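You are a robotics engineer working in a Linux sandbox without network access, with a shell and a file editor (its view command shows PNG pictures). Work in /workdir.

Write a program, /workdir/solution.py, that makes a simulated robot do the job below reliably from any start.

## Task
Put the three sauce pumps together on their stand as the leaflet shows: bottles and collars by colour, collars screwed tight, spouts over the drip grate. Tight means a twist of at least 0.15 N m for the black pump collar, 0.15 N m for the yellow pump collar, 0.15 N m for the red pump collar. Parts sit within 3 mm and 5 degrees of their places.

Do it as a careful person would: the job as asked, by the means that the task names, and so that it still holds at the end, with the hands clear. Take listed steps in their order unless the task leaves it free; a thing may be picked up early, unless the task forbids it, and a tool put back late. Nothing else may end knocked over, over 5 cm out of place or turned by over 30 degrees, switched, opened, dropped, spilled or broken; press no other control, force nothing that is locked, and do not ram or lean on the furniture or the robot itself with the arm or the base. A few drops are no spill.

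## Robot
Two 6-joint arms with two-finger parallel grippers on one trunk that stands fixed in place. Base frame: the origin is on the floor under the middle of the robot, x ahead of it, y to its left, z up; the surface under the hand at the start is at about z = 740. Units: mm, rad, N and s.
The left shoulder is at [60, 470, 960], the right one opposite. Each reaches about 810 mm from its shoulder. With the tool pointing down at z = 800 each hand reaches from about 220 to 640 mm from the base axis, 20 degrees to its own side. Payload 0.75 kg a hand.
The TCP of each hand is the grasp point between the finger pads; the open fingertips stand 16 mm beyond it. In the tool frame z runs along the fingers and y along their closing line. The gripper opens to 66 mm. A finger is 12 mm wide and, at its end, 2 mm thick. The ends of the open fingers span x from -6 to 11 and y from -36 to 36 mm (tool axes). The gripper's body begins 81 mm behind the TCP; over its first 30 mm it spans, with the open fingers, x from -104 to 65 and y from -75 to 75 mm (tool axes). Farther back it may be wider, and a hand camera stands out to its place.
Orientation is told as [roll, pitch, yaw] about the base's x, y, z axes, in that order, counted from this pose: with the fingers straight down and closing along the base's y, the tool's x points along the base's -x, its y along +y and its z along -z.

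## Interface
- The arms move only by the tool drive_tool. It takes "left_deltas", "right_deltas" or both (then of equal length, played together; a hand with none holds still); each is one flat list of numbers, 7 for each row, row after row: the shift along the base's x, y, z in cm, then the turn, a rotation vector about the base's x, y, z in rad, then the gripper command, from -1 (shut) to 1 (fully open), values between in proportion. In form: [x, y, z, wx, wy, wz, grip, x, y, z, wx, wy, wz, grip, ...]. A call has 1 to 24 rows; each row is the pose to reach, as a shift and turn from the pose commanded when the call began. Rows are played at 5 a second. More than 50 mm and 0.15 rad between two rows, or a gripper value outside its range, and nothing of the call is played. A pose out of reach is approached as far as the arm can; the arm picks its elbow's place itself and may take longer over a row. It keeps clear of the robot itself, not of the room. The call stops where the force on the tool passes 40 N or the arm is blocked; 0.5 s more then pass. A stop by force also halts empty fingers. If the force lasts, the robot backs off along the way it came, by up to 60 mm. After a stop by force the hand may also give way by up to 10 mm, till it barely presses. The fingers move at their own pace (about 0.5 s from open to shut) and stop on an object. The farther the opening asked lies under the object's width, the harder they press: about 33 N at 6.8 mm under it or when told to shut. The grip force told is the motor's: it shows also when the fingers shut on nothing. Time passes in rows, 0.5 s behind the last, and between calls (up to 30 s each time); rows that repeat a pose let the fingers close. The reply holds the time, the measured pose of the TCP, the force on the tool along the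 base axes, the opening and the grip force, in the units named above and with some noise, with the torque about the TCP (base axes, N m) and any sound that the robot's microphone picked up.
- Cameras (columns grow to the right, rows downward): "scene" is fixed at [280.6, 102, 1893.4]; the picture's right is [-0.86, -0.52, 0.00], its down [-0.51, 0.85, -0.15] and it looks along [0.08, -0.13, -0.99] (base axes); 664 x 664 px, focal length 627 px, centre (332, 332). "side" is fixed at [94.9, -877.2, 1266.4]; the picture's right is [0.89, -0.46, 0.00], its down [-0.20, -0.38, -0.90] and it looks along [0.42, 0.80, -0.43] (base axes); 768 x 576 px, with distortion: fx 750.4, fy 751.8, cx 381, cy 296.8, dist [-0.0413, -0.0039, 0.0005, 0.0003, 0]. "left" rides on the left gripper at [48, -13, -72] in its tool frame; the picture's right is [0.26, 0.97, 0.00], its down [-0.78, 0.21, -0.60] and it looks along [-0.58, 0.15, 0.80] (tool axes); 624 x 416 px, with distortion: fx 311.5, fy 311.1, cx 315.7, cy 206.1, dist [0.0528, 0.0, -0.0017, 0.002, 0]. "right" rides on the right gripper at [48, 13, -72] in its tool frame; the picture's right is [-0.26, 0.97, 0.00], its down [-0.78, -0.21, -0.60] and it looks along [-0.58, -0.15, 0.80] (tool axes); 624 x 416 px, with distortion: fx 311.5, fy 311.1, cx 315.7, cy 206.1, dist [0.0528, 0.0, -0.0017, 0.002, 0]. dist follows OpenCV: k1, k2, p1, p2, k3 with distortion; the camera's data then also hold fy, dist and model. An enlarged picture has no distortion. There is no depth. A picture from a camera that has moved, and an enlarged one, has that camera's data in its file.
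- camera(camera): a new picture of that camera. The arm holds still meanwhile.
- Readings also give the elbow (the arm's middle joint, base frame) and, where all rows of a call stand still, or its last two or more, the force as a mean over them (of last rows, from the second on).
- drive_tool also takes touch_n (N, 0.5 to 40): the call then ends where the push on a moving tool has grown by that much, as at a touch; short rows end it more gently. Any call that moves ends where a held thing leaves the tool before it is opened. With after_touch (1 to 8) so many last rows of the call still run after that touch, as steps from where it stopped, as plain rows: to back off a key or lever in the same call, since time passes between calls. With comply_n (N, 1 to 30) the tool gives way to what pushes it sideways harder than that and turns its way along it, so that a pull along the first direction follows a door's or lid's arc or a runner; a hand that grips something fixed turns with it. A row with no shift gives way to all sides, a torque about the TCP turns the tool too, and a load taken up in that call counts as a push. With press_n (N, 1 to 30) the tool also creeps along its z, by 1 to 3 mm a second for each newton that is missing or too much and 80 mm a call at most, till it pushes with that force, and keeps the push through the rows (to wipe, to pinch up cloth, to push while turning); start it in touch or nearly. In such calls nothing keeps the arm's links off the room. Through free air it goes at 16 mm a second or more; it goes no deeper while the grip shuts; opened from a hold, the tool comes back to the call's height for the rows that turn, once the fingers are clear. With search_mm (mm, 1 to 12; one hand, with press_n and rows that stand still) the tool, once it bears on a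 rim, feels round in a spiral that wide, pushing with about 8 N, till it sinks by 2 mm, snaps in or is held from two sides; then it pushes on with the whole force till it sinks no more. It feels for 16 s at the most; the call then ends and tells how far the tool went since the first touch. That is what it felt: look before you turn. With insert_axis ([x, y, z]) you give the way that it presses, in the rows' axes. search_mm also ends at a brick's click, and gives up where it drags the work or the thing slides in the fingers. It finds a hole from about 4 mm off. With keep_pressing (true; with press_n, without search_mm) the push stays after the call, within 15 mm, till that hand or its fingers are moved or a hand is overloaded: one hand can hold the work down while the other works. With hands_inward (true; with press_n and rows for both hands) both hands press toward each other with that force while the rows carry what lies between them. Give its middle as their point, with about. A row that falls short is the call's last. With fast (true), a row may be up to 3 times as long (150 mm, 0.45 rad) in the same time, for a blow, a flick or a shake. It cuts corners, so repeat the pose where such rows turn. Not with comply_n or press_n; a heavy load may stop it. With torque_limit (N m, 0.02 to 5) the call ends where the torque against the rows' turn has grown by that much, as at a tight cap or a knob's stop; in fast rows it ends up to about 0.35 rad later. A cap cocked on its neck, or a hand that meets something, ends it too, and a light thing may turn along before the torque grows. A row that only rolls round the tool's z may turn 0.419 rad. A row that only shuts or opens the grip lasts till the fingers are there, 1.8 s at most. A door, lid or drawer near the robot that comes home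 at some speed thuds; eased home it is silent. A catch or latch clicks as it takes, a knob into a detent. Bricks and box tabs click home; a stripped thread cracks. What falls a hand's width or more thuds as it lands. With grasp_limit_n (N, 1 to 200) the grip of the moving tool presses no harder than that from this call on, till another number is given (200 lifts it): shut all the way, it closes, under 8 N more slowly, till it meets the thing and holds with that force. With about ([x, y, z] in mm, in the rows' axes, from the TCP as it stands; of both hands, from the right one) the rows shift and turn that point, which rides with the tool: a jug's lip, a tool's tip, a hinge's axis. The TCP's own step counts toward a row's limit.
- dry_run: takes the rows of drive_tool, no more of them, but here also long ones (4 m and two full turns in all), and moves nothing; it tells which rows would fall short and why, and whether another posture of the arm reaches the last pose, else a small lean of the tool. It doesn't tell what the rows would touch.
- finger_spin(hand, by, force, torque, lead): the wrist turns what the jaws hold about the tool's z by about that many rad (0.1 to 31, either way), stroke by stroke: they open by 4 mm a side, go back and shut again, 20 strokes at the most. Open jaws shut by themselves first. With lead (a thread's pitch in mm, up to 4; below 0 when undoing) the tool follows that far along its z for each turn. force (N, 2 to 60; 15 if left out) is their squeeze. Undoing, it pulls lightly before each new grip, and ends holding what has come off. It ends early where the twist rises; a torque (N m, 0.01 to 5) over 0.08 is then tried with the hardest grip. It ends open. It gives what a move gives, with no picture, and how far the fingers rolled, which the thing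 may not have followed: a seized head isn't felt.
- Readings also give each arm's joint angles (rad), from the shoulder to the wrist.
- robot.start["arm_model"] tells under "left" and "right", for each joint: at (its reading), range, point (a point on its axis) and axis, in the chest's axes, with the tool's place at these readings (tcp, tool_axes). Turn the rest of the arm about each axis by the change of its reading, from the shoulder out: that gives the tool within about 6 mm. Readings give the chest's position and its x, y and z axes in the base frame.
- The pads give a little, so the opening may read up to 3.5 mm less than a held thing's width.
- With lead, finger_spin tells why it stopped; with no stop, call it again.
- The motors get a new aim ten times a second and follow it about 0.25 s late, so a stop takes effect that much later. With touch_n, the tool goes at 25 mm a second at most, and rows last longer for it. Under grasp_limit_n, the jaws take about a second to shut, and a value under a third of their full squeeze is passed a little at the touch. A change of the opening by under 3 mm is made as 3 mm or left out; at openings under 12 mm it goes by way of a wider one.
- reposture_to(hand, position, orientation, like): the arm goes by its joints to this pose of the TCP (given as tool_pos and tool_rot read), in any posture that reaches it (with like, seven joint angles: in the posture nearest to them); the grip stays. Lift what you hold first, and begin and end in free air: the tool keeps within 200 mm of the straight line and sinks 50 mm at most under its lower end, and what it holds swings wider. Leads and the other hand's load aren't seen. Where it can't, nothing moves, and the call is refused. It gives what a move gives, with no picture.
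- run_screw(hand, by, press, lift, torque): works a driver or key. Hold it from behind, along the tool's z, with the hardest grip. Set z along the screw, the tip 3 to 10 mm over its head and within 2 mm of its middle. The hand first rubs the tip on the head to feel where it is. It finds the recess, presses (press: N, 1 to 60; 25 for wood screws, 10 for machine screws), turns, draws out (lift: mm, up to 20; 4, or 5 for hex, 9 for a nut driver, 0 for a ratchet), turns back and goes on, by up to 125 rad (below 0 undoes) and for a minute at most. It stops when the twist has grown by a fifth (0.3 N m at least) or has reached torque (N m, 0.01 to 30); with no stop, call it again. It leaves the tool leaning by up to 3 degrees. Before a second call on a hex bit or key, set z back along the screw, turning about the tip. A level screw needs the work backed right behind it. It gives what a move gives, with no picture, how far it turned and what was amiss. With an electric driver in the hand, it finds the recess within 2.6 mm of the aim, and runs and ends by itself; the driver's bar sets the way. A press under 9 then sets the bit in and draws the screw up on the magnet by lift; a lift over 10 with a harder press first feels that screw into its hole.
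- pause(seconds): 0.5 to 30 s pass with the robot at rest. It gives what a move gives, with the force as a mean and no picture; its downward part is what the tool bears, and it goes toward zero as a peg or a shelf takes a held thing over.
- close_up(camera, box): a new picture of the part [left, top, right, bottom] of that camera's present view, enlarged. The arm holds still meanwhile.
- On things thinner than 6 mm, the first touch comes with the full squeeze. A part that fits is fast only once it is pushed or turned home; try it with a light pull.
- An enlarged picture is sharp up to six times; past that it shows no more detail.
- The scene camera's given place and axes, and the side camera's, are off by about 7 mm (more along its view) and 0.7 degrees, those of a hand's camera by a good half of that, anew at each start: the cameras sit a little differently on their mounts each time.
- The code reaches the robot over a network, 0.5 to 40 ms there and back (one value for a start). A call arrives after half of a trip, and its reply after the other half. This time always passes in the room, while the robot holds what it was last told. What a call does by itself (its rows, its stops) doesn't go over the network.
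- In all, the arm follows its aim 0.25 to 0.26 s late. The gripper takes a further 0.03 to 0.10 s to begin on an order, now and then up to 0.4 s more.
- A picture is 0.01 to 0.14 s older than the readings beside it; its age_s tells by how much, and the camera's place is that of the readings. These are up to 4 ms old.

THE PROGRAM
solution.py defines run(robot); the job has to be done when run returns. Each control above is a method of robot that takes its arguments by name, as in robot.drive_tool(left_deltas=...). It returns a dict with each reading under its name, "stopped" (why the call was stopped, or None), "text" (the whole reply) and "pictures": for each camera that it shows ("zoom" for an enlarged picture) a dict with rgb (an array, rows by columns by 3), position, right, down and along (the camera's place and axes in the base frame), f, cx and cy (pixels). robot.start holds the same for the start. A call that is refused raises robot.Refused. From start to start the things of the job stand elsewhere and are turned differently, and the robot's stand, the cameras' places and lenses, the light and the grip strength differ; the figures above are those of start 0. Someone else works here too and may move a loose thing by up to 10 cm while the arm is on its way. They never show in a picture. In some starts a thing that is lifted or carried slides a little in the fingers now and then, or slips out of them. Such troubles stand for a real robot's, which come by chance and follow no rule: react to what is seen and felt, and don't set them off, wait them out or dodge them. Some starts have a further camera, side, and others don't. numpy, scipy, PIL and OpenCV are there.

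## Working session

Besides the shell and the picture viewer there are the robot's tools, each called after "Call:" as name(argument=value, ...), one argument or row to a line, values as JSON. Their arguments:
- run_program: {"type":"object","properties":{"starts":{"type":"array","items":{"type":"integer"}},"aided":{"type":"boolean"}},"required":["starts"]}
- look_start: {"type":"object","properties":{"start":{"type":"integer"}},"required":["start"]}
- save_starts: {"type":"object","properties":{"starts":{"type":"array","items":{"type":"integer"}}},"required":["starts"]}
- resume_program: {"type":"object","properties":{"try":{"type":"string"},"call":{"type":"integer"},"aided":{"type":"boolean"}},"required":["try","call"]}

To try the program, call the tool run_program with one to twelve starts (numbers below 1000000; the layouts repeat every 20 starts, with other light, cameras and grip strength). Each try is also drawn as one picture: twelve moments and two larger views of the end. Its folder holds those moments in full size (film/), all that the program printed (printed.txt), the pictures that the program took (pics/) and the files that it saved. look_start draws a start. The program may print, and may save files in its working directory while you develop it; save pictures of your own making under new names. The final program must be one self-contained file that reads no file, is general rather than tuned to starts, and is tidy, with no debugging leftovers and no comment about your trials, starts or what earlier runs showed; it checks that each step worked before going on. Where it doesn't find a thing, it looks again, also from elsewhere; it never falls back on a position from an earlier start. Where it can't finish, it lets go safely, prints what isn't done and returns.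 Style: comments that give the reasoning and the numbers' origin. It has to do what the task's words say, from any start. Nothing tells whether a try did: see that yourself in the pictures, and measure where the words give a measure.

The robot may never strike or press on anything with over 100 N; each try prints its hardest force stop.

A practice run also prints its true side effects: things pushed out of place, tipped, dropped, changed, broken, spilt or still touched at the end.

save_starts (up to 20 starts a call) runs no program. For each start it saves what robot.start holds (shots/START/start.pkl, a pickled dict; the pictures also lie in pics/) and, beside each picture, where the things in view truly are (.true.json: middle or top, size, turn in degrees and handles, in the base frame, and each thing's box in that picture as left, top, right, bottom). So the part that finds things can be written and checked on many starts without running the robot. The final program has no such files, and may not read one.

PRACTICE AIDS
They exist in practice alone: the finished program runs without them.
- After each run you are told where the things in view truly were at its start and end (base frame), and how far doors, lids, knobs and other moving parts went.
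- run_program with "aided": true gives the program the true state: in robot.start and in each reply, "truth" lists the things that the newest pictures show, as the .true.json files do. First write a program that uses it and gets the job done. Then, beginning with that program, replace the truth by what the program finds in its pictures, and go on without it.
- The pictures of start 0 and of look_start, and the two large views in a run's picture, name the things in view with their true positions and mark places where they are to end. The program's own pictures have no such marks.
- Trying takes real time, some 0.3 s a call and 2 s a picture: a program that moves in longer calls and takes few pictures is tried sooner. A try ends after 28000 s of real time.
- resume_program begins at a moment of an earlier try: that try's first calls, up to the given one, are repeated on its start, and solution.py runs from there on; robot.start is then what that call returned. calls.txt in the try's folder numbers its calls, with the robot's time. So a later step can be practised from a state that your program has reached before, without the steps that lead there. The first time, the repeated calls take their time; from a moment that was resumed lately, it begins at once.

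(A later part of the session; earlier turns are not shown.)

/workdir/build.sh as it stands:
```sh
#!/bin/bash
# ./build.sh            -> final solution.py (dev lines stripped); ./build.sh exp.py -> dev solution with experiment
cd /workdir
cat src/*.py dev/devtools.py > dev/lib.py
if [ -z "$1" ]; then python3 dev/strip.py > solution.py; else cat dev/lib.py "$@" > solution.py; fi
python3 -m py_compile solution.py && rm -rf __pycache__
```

```bash
cd /workdir; cat src/j_job.py; cat dev/j1.py dev/devtools.py
```

```text
# ---------------------------------------------------------------------------
# Screwing the collars, turning the spouts, and the job as a whole
# ---------------------------------------------------------------------------

ROLL = np.eye(6)[5]
TIGHT = 0.3  # N m as read: the 0.15 asked for, and as much again for the wrist's friction and the noise
STEPS = [(GUTTER, None), (GRATE, None), *itertools.product((BOTTLE, BARREL, SPRING, COLLAR, HEAD), POCKETS)]


def plumb(arm, point, roll, lean=0.0):
    """The posture that has the fingertips about a point, from straight above or pointed outward by so much."""
    R = rotation(np.cross(unit((point - arm.base) * [1, 1, 0]), Z) * lean) @ DOWN
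    return np.r_[posture(arm.base, pose(point - R[:, 2] * TIP[2], R))[:5], roll]


class Job(Fitter):
    def nearer_arm(self, point, opening):
        """The arm to turn something there; the other one makes room."""
        arm = min(self.arms.values(), key=lambda arm: norm((point - arm.base_at_stand)[:2]))
        arm.base, arm.opening = arm.base_at_stand, opening
        self.planner.park(self.planner.other(arm))
        return arm

    # -- the collars ---------------------------------------------------------

    def stroke(self, arm):
        """Roll the wrist through its range, following the thread down. It tells whether the collar
        came tight. Fingers that slip for long walk off the collar, so once the twist rises it goes
        by single rows; wrist, pads and bottle take up one such row with about 0.4 N m."""
        width, rising = arm.width, False
        while arm.q[5] < 2.3:
            step = 0.13 * (ROLL + np.linalg.solve(jacobian(arm.q), np.r_[Z * -PITCH / (2 * np.pi), 0, 0, 0]))
            if rising:
                arm.drive([arm.motors + arm.lag + 0.1 * ROLL] * 3)
            else:
                with contextlib.suppress(Trouble):
                    arm.drive(list(arm.motors + arm.lag + np.arange(1, 11)[:, None] * step), torque_limit=0.15)
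            twist = arm.reply[arm.hand + "_torque"][2]
            note("   turn", rising, round(arm.q[5], 2), twist, arm.lag[5:], arm.width, bool(arm.reply["stopped"]))
            if arm.width < width - 2:
                raise Trouble("the fingers slipped off the collar")
            if twist > TIGHT:
                return True
            rising = bool(arm.reply["stopped"]) or twist > 0.16
        return False

    def screw(self, collar):
        """Screw a collar down that lies on its neck, looking at it before each stroke. One that lies
        cocked is levelled by fingers that close softly along its lean; then it drops onto the thread."""
        seat, hosts = self.world.seat(COLLAR, collar.pump), self.hosts(COLLAR, collar.pump)
        neck, tight, levellings = seat[:3, 3], False, 0
        arm = self.nearer_arm(neck, 54)
        self.planner.travel(arm, plumb(arm, neck + Z * (THREAD + 27), -2.6))
        for _ in range(10):
            pictures = self.pictures_of(collar, [(arm, None)], hosts, neck, neck, 55)
            T, score = self.locate(collar, pictures, *[(guess, [1.2, 1.2, 3], 3.3) for guess in (collar.T, shifted(seat, Z * THREAD))])
            note("check", "collar", round(score, 2), gap(seat, T) * [1, 1, 1, 57, 57, 57])
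            if score < 0.25:
                if not collar.turned:
                    collar.lose()
                raise Trouble(f"the {collar.name} is not on its neck")
            collar.T, height, cocked = T, T[2, 3] - neck[2], angle(T[:3, 2], Z) > 0.13
            # A look from above tells the height to a few mm only; the turns that it took count too.
            if tight and height < (5.5 if collar.turned > 9 else 2.5):
                collar.T, collar.done = seat, True
                return
            levellings += cocked
            if levellings > 2 and not collar.turned:
                collar.loose_at(T)
                raise Trouble(f"the {collar.name} lies cocked on its neck")
            roll = -2.6 + cocked * ((heading(arm.tool[:3, 1]) - heading(T[:3, 2]) + arm.q[5] + 2.6) % np.pi)
            arm.roll(roll)
            arm.close_in(forward(arm.base, plumb(arm, neck + Z * (np.clip(height, 0, THREAD + 3) + 7), roll)), stride=3)
            arm.grip(0, grasp_limit_n=3 if cocked else 17)
            tight = not cocked and 34 < arm.width < 38.2 and self.stroke(arm)
            collar.turned += (arm.q[5] - roll) * (arm.q[5] > roll + 0.1)
            arm.grip(54, grasp_limit_n=200)
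            arm.rise(20)
            arm.make_sure()
        raise Trouble(f"the {collar.name} does not screw down")

    # -- the heads -----------------------------------------------------------

    def spout_turn(self, head):
        """The turn that brings a spout over the grate: the short way, unless another head is in that.
        The scene camera finds the cap first, and then the spout on its round about it."""
        seat = self.world.seat(HEAD, head.pump)
        self.planner.park(*self.arms.values())
        picture = self.scene.picture(apply(seat, Z * 53), 85)
        T = fit(CAP, seat, [picture], freedom([3, 3, 0.1], 0.001))
        T = max((T @ pose(R=rz(a)) for a in np.arange(0, 2 * np.pi, 0.01)), key=lambda each: picture.agreement(SPOUT, each, [(CAP, T)]))
        T = polish(HEAD.shape, T, [picture], freedom([1, 1, 0.1], [0.03, 0.03, 0.02]))
        score, short = picture.agreement(SPOUT, T, [(CAP, T)]), wrap(heading(seat[:3, 0]) - heading(T[:3, 0]))
        note("check", "head", "spout", round(score, 2), round(np.degrees(short), 1))
        show("spout", [picture], [(HEAD.shape, T)])
        if score < 0.25:
            head.lose()
            raise Trouble(f"there is no head on the {head.pump} pump")
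        head.T = seat @ pose(R=rz(-short))
        heads = [(part.shape, part.T) for part in self.world.parts if part.fitted and part.kind is HEAD and part is not head]
        free = all(clearance([(head.shape, seat @ pose(R=rz(-a)))], heads, 3) >= 3 for a in np.linspace(0, short, 25)[:-2])
        return short if free or abs(short) < 0.5 else short - np.sign(short) * 2 * np.pi

    def aim_spout(self, head):
        """The head turns freely, so a light grip on its cap does, and the hand may lean a little where
        the arm would else be stretched."""
        seat, hosts = self.world.seat(HEAD, head.pump), self.hosts(HEAD, head.pump)
        cap = apply(seat, Z * 48)
        for _ in range(6):
            by = np.clip(self.spout_turn(head), -2.5, 2.5)
            if abs(by) < rad(1.8):
                head.done = True
                return
            arm = self.nearer_arm(cap, 50)
            lean = np.clip((norm((cap - arm.base)[:2]) - 550) / 200, 0, 0.13)
            roll = by / 2 + wrap(heading(forward(0, plumb(arm, cap, 0, lean))[:3, 1]) - heading(head.T[:3, 0]) - by / 2, np.pi)
            self.planner.travel(arm, plumb(arm, cap + Z * 22, roll, lean))
            T, score = self.locate(head, self.pictures_of(head, [(arm, None)], hosts, seat[:3, 3], cap, 70), (head.T, [1.2, 1.2, 3], 1.5))
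            high = (T - seat)[2, 3] * (score > 0.25)
            arm.close_in(forward(arm.base, plumb(arm, cap + Z * high, roll, lean)), stride=3)
            arm.grip(0, grasp_limit_n=6)
            note("  cap", round(score, 2), round(high, 1), arm.width, round(lean, 2))
            if 23 < arm.width < 28:
                arm.roll(arm.q[5] - by)
                head.T = turn_about(cap, rz(by)) @ head.T
            arm.grip(50, grasp_limit_n=200)
            arm.rise(25)
        raise Trouble(f"the spout of the {head.pump} pump does not stay over the grate")

    # -- the whole -----------------------------------------------------------

    def open_steps(self):
        parts = [(kind, pump, self.world and self.world.fitted(kind, pump)) for kind, pump in STEPS]
        return [(kind, pump) for kind, pump, part in parts if not (part and part.done)]

    def advance(self, kind, pump):
        """Do what comes next for this place."""
        part, holder = self.world.fitted(kind, pump), next((arm for arm in self.arms.values() if arm.load), None)
        if holder and holder.load.kind is kind and not part:
            self.insert(holder, pump)
        elif holder:
            self.put_aside(holder)
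        elif not part:
            if STEPS.index((kind, pump)) <= 2:  # the first bottle ends all drawing
                self.place_stand(final=kind is BOTTLE)
            self.fetch(kind, pump)
        elif kind is COLLAR:
            self.screw(part)
        else:
            self.aim_spout(part)

    def fit_part(self, kind, pump):
        for _ in range(8):
            if (kind, pump) not in self.open_steps():
                return
            self.advance(*self.open_steps()[0])
        raise Trouble(f"the {kind.name} cannot be brought to its place")

    def free_hands(self, keep):
        """After a mishap: let go of what is fixed or gone, and set a part down unless it is to be kept."""
        for arm in self.arms.values():
            arm.read(self.robot.pause(seconds=0.5))
            if arm.load and arm.width <= EMPTY:
                arm.load.T = arm.carried
                arm.load.lose()
                arm.load = None
            if arm.load and arm.load.kind is STAND:
                self.let_go(arm)
            elif arm.load:
                self.lift(arm)
                if not keep:
                    self.put_aside(arm)
            elif arm.opening < 5:
                arm.grip(min(arm.width + 14, OPEN), grasp_limit_n=200)
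                self.draw_back(arm)

    def persist(self, action, *arguments):
        """Try an action again after each mishap. What is held is first kept, then kept while stock
        is taken, and the third time set down to be taken anew."""
        for attempt in range(16):
            try:
                if self.world:
                    self.planner.mishaps = attempt
                if self.world and attempt:
                    self.free_hands(keep=attempt % 3)
                    if attempt % 3 != 1 or not any(arm.load for arm in self.arms.values()):
                        self.survey()
                return action(*arguments)
            except Exception as error:
                print(f"{action.__name__}: {error}")
                note("TROUBLE", action.__name__, error)
        raise Trouble("it went wrong time after time")

    def review(self):
        """A head may have been turned while its neighbour was fitted."""
        for pump in POCKETS:
            head = self.world.fitted(HEAD, pump)
            if head and abs(self.spout_turn(head)) > rad(2.5):
                head.done = False

    def do(self):
        for action in self.prepare, self.take_stock:
            self.persist(action)
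            checkpoint(self, action.__name__)
        for _ in range(3):
            for kind, pump in self.open_steps():
                self.persist(self.fit_part, kind, pump)
                checkpoint(self, f"{kind.name}-{pump}")
            self.persist(self.review)
            if not self.open_steps():
                return

    def leave(self):
        for attempt in range(3):
                self.free_hands(keep=False)
                return self.planner.park(*self.arms.values())


def run(robot):
    job = Job(robot)
    try:
        job.do()
    except Trouble as trouble:
        print(f"Giving up: {trouble}.")
    job.leave()
    left = [kind.name + f" ({pump} pump)" * bool(pump) for kind, pump in job.open_steps()]
    print("Not done: " + ", ".join(left) if left else "The three pumps are together on their stand.")
_note2=note; _troubles=[]
def note(*w):
    _note2(*w)
    if w and w[0]=='TROUBLE':
        _troubles.append(str(w[2]))
        if not isinstance(w[2],Trouble) or len(_troubles)>22 or _troubles[-7:].count(str(w[2]))>5: raise KeyboardInterrupt
def run(robot):
    job,_=begin(robot)
    try: job.do()
    except (Trouble,KeyboardInterrupt) as t: _note2('GIVEUP',t)
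    job.leave(); note('END',[(k.name,p) for k,p in job.open_steps()]); verdict(job)


# ---- dev only ----
import pickle, time, os, sys
class Rec:
    """Wraps the robot: logs calls, times and truth."""
    def __init__(self, robot):
        self._r=robot; self.start=robot.start; self.Refused=robot.Refused; self.n=0; self.log=open('trace.txt','a'); self.t=robot.start.get('t',0); self.truth=robot.start.get('truth')
    def __getattr__(self,name):
        f=getattr(self._r,name)
        def call(**kw):
            self.n+=1
            r=f(**kw)
            self.t=r.get('t',self.t)
            if r.get('truth'): self.truth=r['truth']
            extra=[l for l in r['text'].split('\n') if not l.startswith(('left_','right_','t:','chest','left joints allow','right joints allow'))]
            opts={k:(v if not k.endswith('deltas') else len(v)//7) for k,v in kw.items() if k not in('box','like','orientation')}
            hs=[h for h in SIDE if h+'_deltas' in kw or kw.get('hand')==h]
            st=' '.join(f"{h[0]}:{r[h+'_tool_pos']} F{r[h+'_wrist_force']} w{r[h+'_width']}" for h in hs if h+'_tool_pos' in r)
            self.log.write(f"#{self.n} t{self.t} {name} {opts} {st} {r['stopped'] or ''} {extra if name not in ('camera','close_up') else ''}\n"); self.log.flush()
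            return r
        return call
def plain(o):
    if isinstance(o,Picture): return {'__pic__':{k:plain(v) for k,v in o.__dict__.items() if k in ('T','focal','centre','rgb','size','motors','tool','hand','width','hands')}}
    if isinstance(o,dict): return {k:plain(v) for k,v in o.items()}
    if isinstance(o,(list,tuple)): return [plain(v) for v in o]
    return o
def unplain(o):
    if isinstance(o,dict) and '__pic__' in o:
        p=Picture.__new__(Picture); p.__dict__.update(o['__pic__']); p.blockers=[]; p.stripes={}; p.known=[]; p.covered=[]; p.white=None
        if hasattr(p,'K'): p.focal=p.K[0,0]; p.centre=p.K[:2,2]-.5+(.5*p.focal/311.5 if hasattr(p,'hand') else 0)
        if hasattr(p,'tool'): p.blockers=fingers(p.tool,p.width)
        return p
    if isinstance(o,dict): return {k:unplain(v) for k,v in o.items()}
    if isinstance(o,list): return [unplain(v) for v in o]
    return o
def save(name,obj):
    pickle.dump(plain(obj),open(name+'.pkl','wb'))
def load(f): return unplain(pickle.load(open(f,'rb')))
def cal_state(scene,arms): return dict(scene=scene.whole.T,**{h:(a.offsets,a.mount,a.told_mount) for h,a in arms.items()})
np.set_printoptions(precision=2,suppress=True,linewidth=170)

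_log=None; _shown=0; _robot=None
def note(*words):
    global _log
    if _log is None: _log=open('log.txt','a')
    print(f"[{_robot.n if _robot else 0} t{_robot.t if _robot else 0:.0f} c{time.process_time():.0f}]",*words,file=_log,flush=True)
def drawn(P,items,count=900):
    im=np.uint8(255*(P.rgb/255)**.8)
    for k,(s,T) in enumerate(items):
        pts,_=P.outline(s,T,[o for j,o in enumerate(items) if j!=k],count if k==0 else count//2)
        for u in P.pixels(pts): im[int(np.clip(round(u[1]),0,im.shape[0]-1)),int(np.clip(round(u[0]),0,im.shape[1]-1))]=(0,255,0) if k==0 else (0,200,255)
    return im
def show(name,pictures,shapes):
    global _shown
    _shown+=1; os.makedirs('show',exist_ok=True); tag=f'show/{_robot.n if _robot else 0:04d}_{name}'
    cv2.imwrite(tag+'.jpg',np.hstack([drawn(P,shapes) for P in pictures])[:,:,::-1],[cv2.IMWRITE_JPEG_QUALITY,90])
    pickle.dump(dict(pics=[(cv2.imencode('.png',P.rgb)[1],P.focal,P.centre,P.T,[(ALLSHAPES.index(s),T) for s,T in P.blockers]) for P in pictures],
                     shapes=[(ALLSHAPES.index(s),T) for s,T in shapes if s in ALLSHAPES],
                     world=[(ALLSHAPES.index(s),T) for s,T in _robot.job.world.shapes()] if _robot else []),open(tag+'.pkl','wb'))
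KINDS=[STAND,GUTTER,GRATE,BOTTLE,BARREL,SPRING,COLLAR,HEAD,BOARD,RACK,LEAFLET]
ALLSHAPES=[k.shape for k in KINDS]+FINGERS+[PALM,ARM_TUBE]+[k.landmark for k in KINDS]+[FLANGE]
def unshow(f):
    d=pickle.load(open(f,'rb')); g=lambda l:[(ALLSHAPES[i],T) for i,T in l]
    return [Picture(cv2.imdecode(b,1),f,c,T,g(bl)) for b,f,c,T,bl in d['pics']],g(d['shapes']),g(d['world'])
def checkpoint(job,name,**extra):
    w=job.world; os.makedirs('state',exist_ok=True)
    arms={h:{k:(w.things.index(v) if isinstance(v,Thing) else v) for k,v in a.__dict__.items() if k not in('robot','lens','reply')} for h,a in job.arms.items()}
    things=[{k:(bool(v) if k=='view' else v) for k,v in t.__dict__.items() if k not in('kind','shape')} for t in w.things]
    lens={h:(a.lens.focal,a.lens.centre,a.lens.size) for h,a in job.arms.items()}
    W=job.scene.whole
    pickle.dump(dict(arms=arms,things=things,lens=lens,front=w.front,scene=(W.focal,W.centre,W.size,W.T),extra=extra,truth=_robot.truth),open(f'state/{_robot.n:04d}_{name}.pkl','wb'))
    note('CHECKPOINT',name,_robot.n)
def restore(robot,f):
    d=pickle.load(open(f,'rb')); job=Job.__new__(Job); job.robot=robot
    blank=lambda f,c,size,T: Picture(np.zeros((size[1],size[0],3),np.uint8),f,c,T)
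    job.scene=SceneCamera.__new__(SceneCamera); job.scene.robot=robot; job.scene.whole=blank(*d['scene'])
    job.world=w=World(job.scene,d['things'][0]['T']); w.front=d['front']; w.stood=d['things'][1]['T']
    for t,s in zip(w.things,d['things']):
        t.__dict__.update({k:v for k,v in s.items() if k!='tint'})
        if 'turned' not in s:
            t.done=t.fitted and (t.kind is not HEAD or s.get('done',False))
            if not s.get('view'): t.score=0
    job.arms={}
    for h,s in d['arms'].items():
        a=job.arms[h]=Arm.__new__(Arm); a.__dict__.update(s); a.robot=robot; a.sure=s.get('sure',False); a.way=s.get('way',np.zeros(6)); a.held=s.get('held',0.0); a.lens=blank(*d['lens'][h],np.eye(4))
        a.load=None if a.load is None else w.things[a.load]
    job.planner=Planner(w,job.arms)
    return job,d['extra']
def begin(robot,state=None):
    global _robot
    _robot=robot=Rec(robot)
    if state:
        robot.n=int(os.path.basename(state)[:4]); job,extra=restore(robot,state)
    else: job,extra=Job(robot),{}
    robot.job=job
    return job,extra

_note=note
def verdict(job):
    r=job.robot.camera(camera='scene')
    if r.get('truth'): pickle.dump(r['truth'],open('end.pkl','wb'))
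def note(*words):
    if words and words[0]=='TROUBLE':
        import traceback
        if not isinstance(words[2],Trouble): words+=(traceback.format_exc(),)
        else: words+=([f.name for f in traceback.extract_tb(words[2].__traceback__)][1:],)
    if words and words[0] in('sight','check') and _robot and _robot.truth:
        w=_robot.job.world; t={}
        S=[i for i in _robot.truth if i['name']=='sauce stand']
        key=words[1].split()[-1]
        if S: _robot.S=S[0]
        S=getattr(_robot,'S',None)
        if S:
            near=[i for i in _robot.truth if key in i['name'] and norm(np.subtract(i['centre'],S['centre'])[:2])<150]
            words+=('TRUE',[(np.round(rz(-rad(S['yaw']))@(np.subtract(i['centre'],[*S['centre'][:2],740])),1).tolist(),i['yaw']-S['yaw'],i['tilt']) for i in near],)
    _note(*words)
```

```bash
cd /workdir; ./build.sh dev/j1.py && time python3 dev/p5.py 0 0 1 2 2>&1 | tail -20; cat dev/p5.py | head -120; cat dev/strip.py
```

```text
0 stand [507.   9.] -91 52s reach 554 [(1.6, 'head'), (3.3, 'head')] stand[-150, -30]['head']; re head; r>[449,-513]-; stand[-150, -30]; leg
1 stand [454.  19.] -9 47s reach 551 [(2.6, 'barrel'), (3.5, 'head')] stand[-70, 60]; leg; re grate; l>[439,498]|; re barrel; askew13; r>[464,-126]-
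2 stand [479. -15.] -104 27s reach 553 [(2.2, 'black bottle'), (2.5, 'barrel')] stand[-110, -10]; leg
"""kinematic dry run: p5.py mode layouts...   mode: 0 as is, s<dx>,<dy> stand moved, r<seed> random part moves"""
from off import *
import multiprocessing as mp, time, types, io, traceback
LOG=[]; TRIES=int(os.environ.get('TRIES',3))
def follow(self,corners,pace=1,opening=None,**o):
    self.motors=corners[-1]-self.offsets; self.lag=np.zeros(6); self.moves=getattr(self,'moves',0)+1
    if not self.load: self.width=self.opening
def close_in(self,T,*a,**k):
    p=self.line(T)
    if p is None: raise Trouble('close_in out of reach')
    follow(self,p); return 0.0
def grip(self,opening,**o): self.opening=opening; self.width=opening if opening else getattr(self,'want',10)-1
Arm.follow=follow; Arm.close_in=close_in; Arm.grip=grip; Arm.make_sure=lambda s:None; Arm.nudge=Arm.relax=Arm.wiggle=lambda *a,**k:None
Arm.read=lambda s,r:None
Arm.picture=lambda s,*a:types.SimpleNamespace(eye=(s.tool@s.mount)[:3,3],hand=s.hand,move=lambda M:None)
def together(m):
    for a,c in m.items(): follow(a,c)
lib.follow_together=together
World.identify=lambda s,t,p,o:(0.5,t.T); World.tie=lambda s,t,T:(np.zeros(3),0.5); lib.matched=lambda k,T,*a:(0.5,T); lib.show=lambda *a:None; lib.checkpoint=lambda *a,**k:None
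def note(*w):
    if w[0]=='TROUBLE': LOG.append(f'!{w[2]}' if isinstance(w[2],Trouble) else traceback.format_exc())
    if w[0] in('hindrance',) or w[0]=='handier' and w[1][0]>w[1][1]: LOG.append(str(w))
    if w[0]=='stand to': LOG.append(f'stand{np.round(w[2][:2]).astype(int).tolist()}{w[4] or ""}')
lib.note=note
def survey(s):
    s.planner.park(*s.arms.values())
    for t in s.world.things:
        if t.lost: t.lost=False; t.T=shifted(t.T,Z*2) if t is not s.world.stand else t.T
Job.survey=survey; Job.recheck=lambda *a:None
take0=Job.take
def take(s,plan,p):
    plan.arm.want=plan.width; take0(s,plan,p); LOG.append(f'askew{57*norm(gap(plan.entry,plan.grasp)[3:]):.0f}') if norm(gap(plan.entry,plan.grasp)[3:])>.1 else 0; LOG.append(f'rim') if plan.width in(3,14.7) else 0; s.costs.append((round(float(plan.cost),1),plan.thing.name))
Job.take=take
reg0=Job.regrasp
def regrasp(s,part,*a,**k): LOG.append('re '+part.name); reg0(s,part,*a,**k)
Job.regrasp=regrasp
set0=Job.set_down
def set_down(s,arm,T):
    p=arm.load; set0(s,arm,T); U,_,V=np.linalg.svd(p.T[:3,:3]); p.T[:3,:3]=U@V; LOG.append(f'{arm.hand[0]}>{np.int_(p.middle[:2]).tolist()}{"|" if abs(T[2,2])>.9 else "-"}'.replace(' ',''))
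Job.set_down=set_down
draw0=Job.draw_stand
def draw(s,T): LOG.append('leg'); b=s.world.stand.T; draw0(s,T); [setattr(p,'T',s.world.stand.T@inverse(b)@p.T) for p in s.world.parts if p.fitted]
Job.draw_stand=draw
Job.registered=lambda s,l,h,m,p,half:half==70 and -l.tool[2,2]>0.3
Job.spring_shows=lambda s,p:False
def put_in(s,arm,lookers,pump,seat,foot):
    part=arm.load; kind=part.kind
    if len(lookers)<2: LOG.append(f'{len(lookers)} lookers for {part.name}')
    for l,q in lookers:
        if q is not None:
            try: s.planner.travel(l,q)
            except NoWay as e: LOG.append(f'noway looker {part.name}')
    arm.close_in(shifted(seat,Z*(kind.mouth-kind.entry))@arm.grasp)
    s.let_go(arm); part.T=seat; s.accept(part,pump,seat)
Job.put_in=put_in
def screw(s,c):
    neck=s.world.seat(COLLAR,c.pump)[:3,3]; arm=s.nearer_arm(neck,54); s.planner.travel(arm,plumb(arm,neck+Z*33,-2.6))
    for roll in (-2.6,0,2.3):
        q=plumb(arm,neck+Z*7,roll)
        if not workable(q,-0.03): raise Trouble('screw reach')
    c.done=True
Job.screw=screw
def aim(s,h): h.T=s.world.seat(HEAD,h.pump); h.done=True
Job.aim_spout=aim
def look_around(s,t): raise Trouble('not found '+t.name)
Job.look_around=look_around
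def moved(w,t,d):
    T=shifted(t.T,np.r_[d,0])
    if t is not w.stand: T=w.rested(t,T,np.r_[apply(T,t.shape.middle)[:2],1e5])
    ok=clearance([(t.shape,T)],w.shapes(t),0,0)>-1.3 and lowest(t.shape,T)<TABLE+10 and apply(inverse(w.front)@T,t.shape.middle)[0]>25
    if ok: t.T=T
    return ok
def one(arg):
    mode,L=arg; LOG.clear(); job,_=state(LAYOUTS[L],999); w=job.world; job.costs=[]; job.robot=types.SimpleNamespace(pause=lambda **k:None); t0=time.process_time()
    if os.path.exists(f'/workdir/dev/surv/surv{L}.pkl'):
        for t,(T,g,sc) in zip(w.things,pickle.load(open(f'/workdir/dev/surv/surv{L}.pkl','rb'))): t.T,t.guesses,t.score=T,g,sc
    truth=load(f'/workdir/runs/{LAYOUTS[L]}/tiles.pkl')['truth']; off=(np.subtract([i for i in truth if i['name']=='sauce stand'][0]['centre'],w.stand.middle))*[1,1,0]
    for t in w.parts:
        c=[i for i in truth if i['name']==truthname(t)]
        if t.T is None or not c: continue
        i=min(c,key=lambda i:norm(np.subtract(i['centre'],t.middle)[:2])); T=t.T
        if norm(np.subtract(i['centre'],t.middle)[:2])>35: continue
        if i['tilt']<3 or (t.kind is SPRING and i['tilt']>177):
            T=pose(R=frame(Z,T[:3,0])); t.T=shifted(T,np.subtract(i['centre'],off)-apply(T,t.shape.middle))
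        elif t.kind is SPRING and abs(i['tilt']-90)<5:
            T=levelled(t.kind,pose(R=frame(T[:3,2]*[1,1,0],Z))); t.T=shifted(T,np.subtract(i['centre'],off)-apply(T,t.shape.middle))
    w.find_front(from_above(load(f'/workdir/runs/{LAYOUTS[L]}/tiles.pkl')['tiles'],EVERYWHERE[0]-30,EVERYWHERE[1]+30,1.0))
    for h,a in job.arms.items(): a.width=a.opening=OPEN; follow(a,[parked(h)])
    if mode[0]=='s':
        if not moved(w,w.stand,[float(x) for x in mode[1:].split(',')]): return f'{L} -'
    if mode[0]=='r':
        g=np.random.default_rng([int(mode[1:]),L])
        for t in w.parts:
            if t.T is not None and g.random()<0.5: any(moved(w,t,g.uniform(50,100)*rz(g.uniform(0,6.3))[:2,0]) for _ in range(10))
    head=f'{L} stand {w.stand.T[:2,3].round()} {np.degrees(heading(w.stand.T[:3,0])):.0f}'
    def tries(f,*a):
        for k in range(TRIES):
            try:
                job.planner.mishaps=k
                if k: job.free_hands(keep=k%3); job.survey()
                return f(*a) or True
            except Exception as e: note('TROUBLE',0,e)
    for kind,pump in STEPS[:3 if mode[0]=='s' else 99]:
        if not tries(job.fit_part,kind,pump):
            LOG.append(f'FAILED {kind.name} {pump}')
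            for a in job.arms.values(): a.load=None
            p=[p for p in w.parts if p.kind is kind and not p.fitted and p.colour in(None,pump)]
            if not p: continue
            p=p[0]
            pickle.dump([(t.T,t.fitted,t.pump) for t in w.things],open(f'/tmp/case_{mode}_{L}_{kind.name}_{pump}.pkl','wb'))
            if p.T is not None: LOG.append(f'at {p.middle.round()} {p.T[:3,2]}')
            p.T=w.seat(kind,pump); p.fitted=p.done=True; p.pump=pump
    short=[k+(f' x{n}' if n>1 else '') for k,n in ((k,len(list(g))) for k,g in itertools.groupby(LOG))]
    return f"{head} {time.process_time()-t0:.0f}s reach {job.reach_to_necks(w.stand.T):.0f} {sorted(job.costs)[-2:]} "+'; '.join(short)
if __name__=='__main__':
    with mp.Pool(2) as p:
        for s in p.imap(one,[(m,int(a)) for m in sys.argv[1].split('/') for a in sys.argv[2:] or range(20)]): print(s,flush=True)
import glob,re
s=''.join(open(f).read() for f in sorted(glob.glob('/workdir/src/*.py')))
s=re.sub(r'def (note|show|checkpoint)\(.*\):\n    pass\n\n\n','',s)
s=re.sub(r'(?m)^ *(note\(|show\(|checkpoint\(|TRACE).*\n','',s)
print(s,end='')
real	1m14.177s
user	2m6.139s
sys	0m1.527s
```

```bash
cd /workdir; cat dev/lg.sh; cat dev/g1.py; grep -n "TROUBLE\|CHECKPOINT\|GIVEUP" runs/052_start98/log.txt | cut -c1-170 | head -30; sed -n 1,45p runs/052_start98/log.txt | cut -c1-200
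```

```text
#!/bin/bash
# dev/lg.sh RUN from to [width] : compact log between two call numbers
awk -v a=$2 -v b=$3 '{n=substr($1,2)+0; if ($1 ~ /^\[/) keep=(n>=a && n<=b); if (keep) print}' /workdir/runs/$1/log.txt | grep -v -e '  register' -e '  locate' -e '  base' -e '  both' -e '  resync' -e '  miss' -e '  seated' | sed -e 's/ t[0-9]* c[0-9]*\]/]/' -e 's/  */ /g' | cut -c1-${4:-150}
from off import *
for run in sorted(glob.glob('/workdir/runs/052_*'))+sorted(glob.glob('/workdir/runs/048_*')):
    o=[]
    for f in sorted(glob.glob(run+'/show/*_recheck.pkl')+glob.glob(run+'/show/*_locate.pkl')):
        if int(os.path.basename(f)[:4])>260: break
        d=pickle.load(open(f,'rb'))
        if not d['shapes'] or d['shapes'][0][0] not in (1,2): continue
        K=KINDS[d['shapes'][0][0]]
        if K is GRATE and 'locate' in f: continue
        P,S,W=unshow(f); T=S[0][1]; T=fit(K.landmark,T,P,looseness(K,T,1.5,1.5))
        o.append(f"{K.name[:2]}{'R' if 'recheck' in f else ''} {max(p.agreement(K.landmark,T) for p in P):.2f}/{max(p.agreement(K.token,T) for p in P):.2f}/{max(p.agreement(K.token,T@pose([10,0,0])) for p in P):.2f}")
    print(run[-7:],' | '.join(o))
1:[24 t39 c5] CHECKPOINT prepare 24
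9:[43 t80 c33] CHECKPOINT take_stock 43
32:[91 t146 c41] CHECKPOINT above 91
43:[112 t168 c41] CHECKPOINT in 112
49:[118 t175 c42] CHECKPOINT gutter-None 118
63:[136 t205 c45] CHECKPOINT above 136
78:[154 t218 c46] CHECKPOINT in 154
86:[159 t225 c46] TROUBLE fit_part the grate is not down in its place ['fit_part', 'advance', 'insert', 'put_in', 'check']
102:[195 t281 c52] CHECKPOINT above 195
117:[213 t299 c53] CHECKPOINT in 213
125:[218 t305 c53] TROUBLE fit_part the grate is not down in its place ['fit_part', 'advance', 'insert', 'put_in', 'check']
141:[255 t361 c59] CHECKPOINT above 255
156:[276 t381 c60] CHECKPOINT in 276
164:[282 t389 c60] TROUBLE fit_part the grate is not down in its place ['fit_part', 'advance', 'insert', 'put_in', 'check']
180:[316 t431 c66] CHECKPOINT above 316
195:[339 t451 c67] CHECKPOINT in 339
203:[344 t458 c67] TROUBLE fit_part the grate is not down in its place ['fit_part', 'advance', 'insert', 'put_in', 'check']
219:[380 t508 c74] CHECKPOINT above 380
234:[400 t528 c75] CHECKPOINT in 400
242:[406 t536 c75] TROUBLE fit_part the grate is not down in its place ['fit_part', 'advance', 'insert', 'put_in', 'check']
258:[439 t574 c81] CHECKPOINT above 439
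273:[464 t597 c82] CHECKPOINT in 464
281:[470 t604 c82] TROUBLE fit_part the grate is not down in its place ['fit_part', 'advance', 'insert', 'put_in', 'check']
282:[470 t604 c82] GIVEUP 
[24 t39 c5] CHECKPOINT prepare 24
[36 t39 c32] survey stand:0.7 rack:0.8 board:0.56 gutter:0.48 grate:0.86 black bottle:0.57 yellow bottle:0.48 red bottle:0.51 black collar:0.72 yellow collar:0.76 red collar:0.81 barrel:0.62 barrel:0.
[37 t67 c32]   resync left [-2.   0.  -3.6] [-14.63 -12.82  18.56  20.75 -20.   -15.24]
[39 t72 c32] look stand left 1 0.82 [476.17  40.78 760.24] [-0.  0.  1.] [-0.38 -1.26  0.25 -0.05 -0.04 -0.18]
[39 t72 c32]   tie [-2.99  4.62 -0.15] 0.09 [0. 0. 0.]
[40 t73 c32]   resync right [-0.2  0.6  0.9] [ 10.59 -12.59   2.27 -10.85  -4.94  11.57]
[43 t80 c33] look stand right 1 0.87 [476.42  41.54 759.78] [-0.  0.  1.] [-0.03 -0.45 -0.23  0.01 -0.08 -0.01]
[43 t80 c33]   tie [0. 0. 0.] 0.0 [0. 0. 0.]
[43 t80 c33] CHECKPOINT take_stock 43
[43 t80 c34] stand to [415.37  54.91 740.03] [-70.  40.   0.   0.   0.   0.] 559.6510842254708 []
[45 t82 c35] look stand left 1 0.79 [476.04  41.07 760.35] [-0.  0.  1.] [-0.48 -0.97  0.36 -0.05 -0.04 -0.14]
[45 t82 c35]   tie [0. 0. 0.] 0.0 [0. 0. 0.]
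[45 t82 c35] take stand left cost 0.07 tool [436.06  28.85 776.18] [ 0.05 -0.17 -0.98] grasp [-42.5   28.61  36.16] 49.0 0.0
[49 t94 c35] recheck stand 0.68 [-0.41 -0.18  0.3  -0.13 -0.1  -0.15]
[49 t94 c35]   both [-0.4  -0.2   0.29 -0.15 -0.1  -0.14]
[54 t99 c35]   miss -0.9 [-1.74  3.14  0.3   0.01  0.01 -0.  ]
[55 t100 c35]   width 28.9 of 29.0
[57 t104 c35]   drawn [-2.01 -2.77 -0.34  0.01  0.01 -0.  ]
[74 t115 c38] survey stand:0.71 rack:0.8 board:0.56 gutter:0.48 grate:0.86 black bottle:0.57 yellow bottle:0.48 red bottle:0.51 black collar:0.72 yellow collar:0.76 red collar:0.81 barrel:0.62 barrel:
[74 t115 c38] stand at [413.82  61.1  740.02] 0.3135945504373543 554.8031006552109
[74 t115 c38] plans [('left', 0.22)]
[79 t129 c40]   identify [0.49 0.49 0.49 0.49 0.49 0.48 0.48 0.48]
[79 t129 c40] look gutter left 2 0.49 [411.4  299.9  757.35] [-0. -0.  1.] [-0.58 -0.85  0.11  0.17  1.36 -0.16]
[79 t129 c40]   tie [ 2.83 -1.62 -0.82] 0.14 [0. 0. 0.]
[79 t129 c40] take gutter left cost 0.15 tool [411.46 295.76 773.82] [-0.    0.17 -0.98] grasp [ 4.14  0.   24.96] 56 0.0
[81 t133 c40] recheck gutter 0.29 [ 9.02 -1.09  1.79 -0.1   1.24 -0.21]
[81 t133 c40]   both [ 9.03 -0.44  1.92 -0.11  1.43 -0.29]
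[87 t138 c40]   miss 0.2 [ 0.48 -0.11 -0.23  0.   -0.    0.  ]
[88 t139 c40]   width 35.0 of 36
[91 t146 c40]   register left stand 0.84 [-0.75  0.27 -0.44] [ 0.05 -0.09  0.2 ]
[91 t146 c41] observer 3.2800162041955785
[91 t146 c41] CHECKPOINT above 91
[92 t146 c41]   register left stand 0.72 [-0.32  0.04 -0.13] [ 0.03 -0.01  0.01]
[94 t152 c41]   register right stand 0.83 [-0.71  0.29  0.76] [-0.02  0.25  0.13]
[94 t152 c41]   locate gutter [0.41 0.42 0.41 0.42] [-0.28 -0.7  -3.52 -0.47  3.12  0.03]
[94 t152 c41] sight gutter to seat [  2.35  -0.45 -18.18   0.07  -2.89   0.27] TRUE [([27.2, -42.5, 32.0], -180.0, 3)]
[97 t154 c41]   register left stand 0.76 [ 0.76  0.01 -0.17] [ 0.1  -0.    0.07]
[98 t154 c41]   register right stand 0.81 [-0.09  0.03 -0.4 ] [ 0.01  0.05 -0.02]
[98 t154 c41]   locate gutter [0.43 0.48 0.43 0.48] [-0.24  0.57  1.24  1.79  0.82  0.28]
[98 t154 c41] sight gutter to seat [  0.06  -3.17 -20.82  -2.16  -0.66  -0.36] TRUE [([29.1, -39.9, 35.0], -180.0, 1)]
[105 t161 c41]   hook [ 0.39  0.18 -9.89  0.25 -0.07  0.09]
[112 t168 c41]   slid [-3.88 -0.81 -1.6  -0.53  3.57 -0.19] 35.7
[112 t168 c41] CHECKPOINT in 112
[117 t175 c42]   register left stand 0.78 [ 0.23 -0.66  0.3 ] [ 0.03 -0.05  0.16]
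[118 t175 c42]   register right stand 0.79 [ 0.56 -0.49  0.29] [ 0.01 -0.04  0.12]
```

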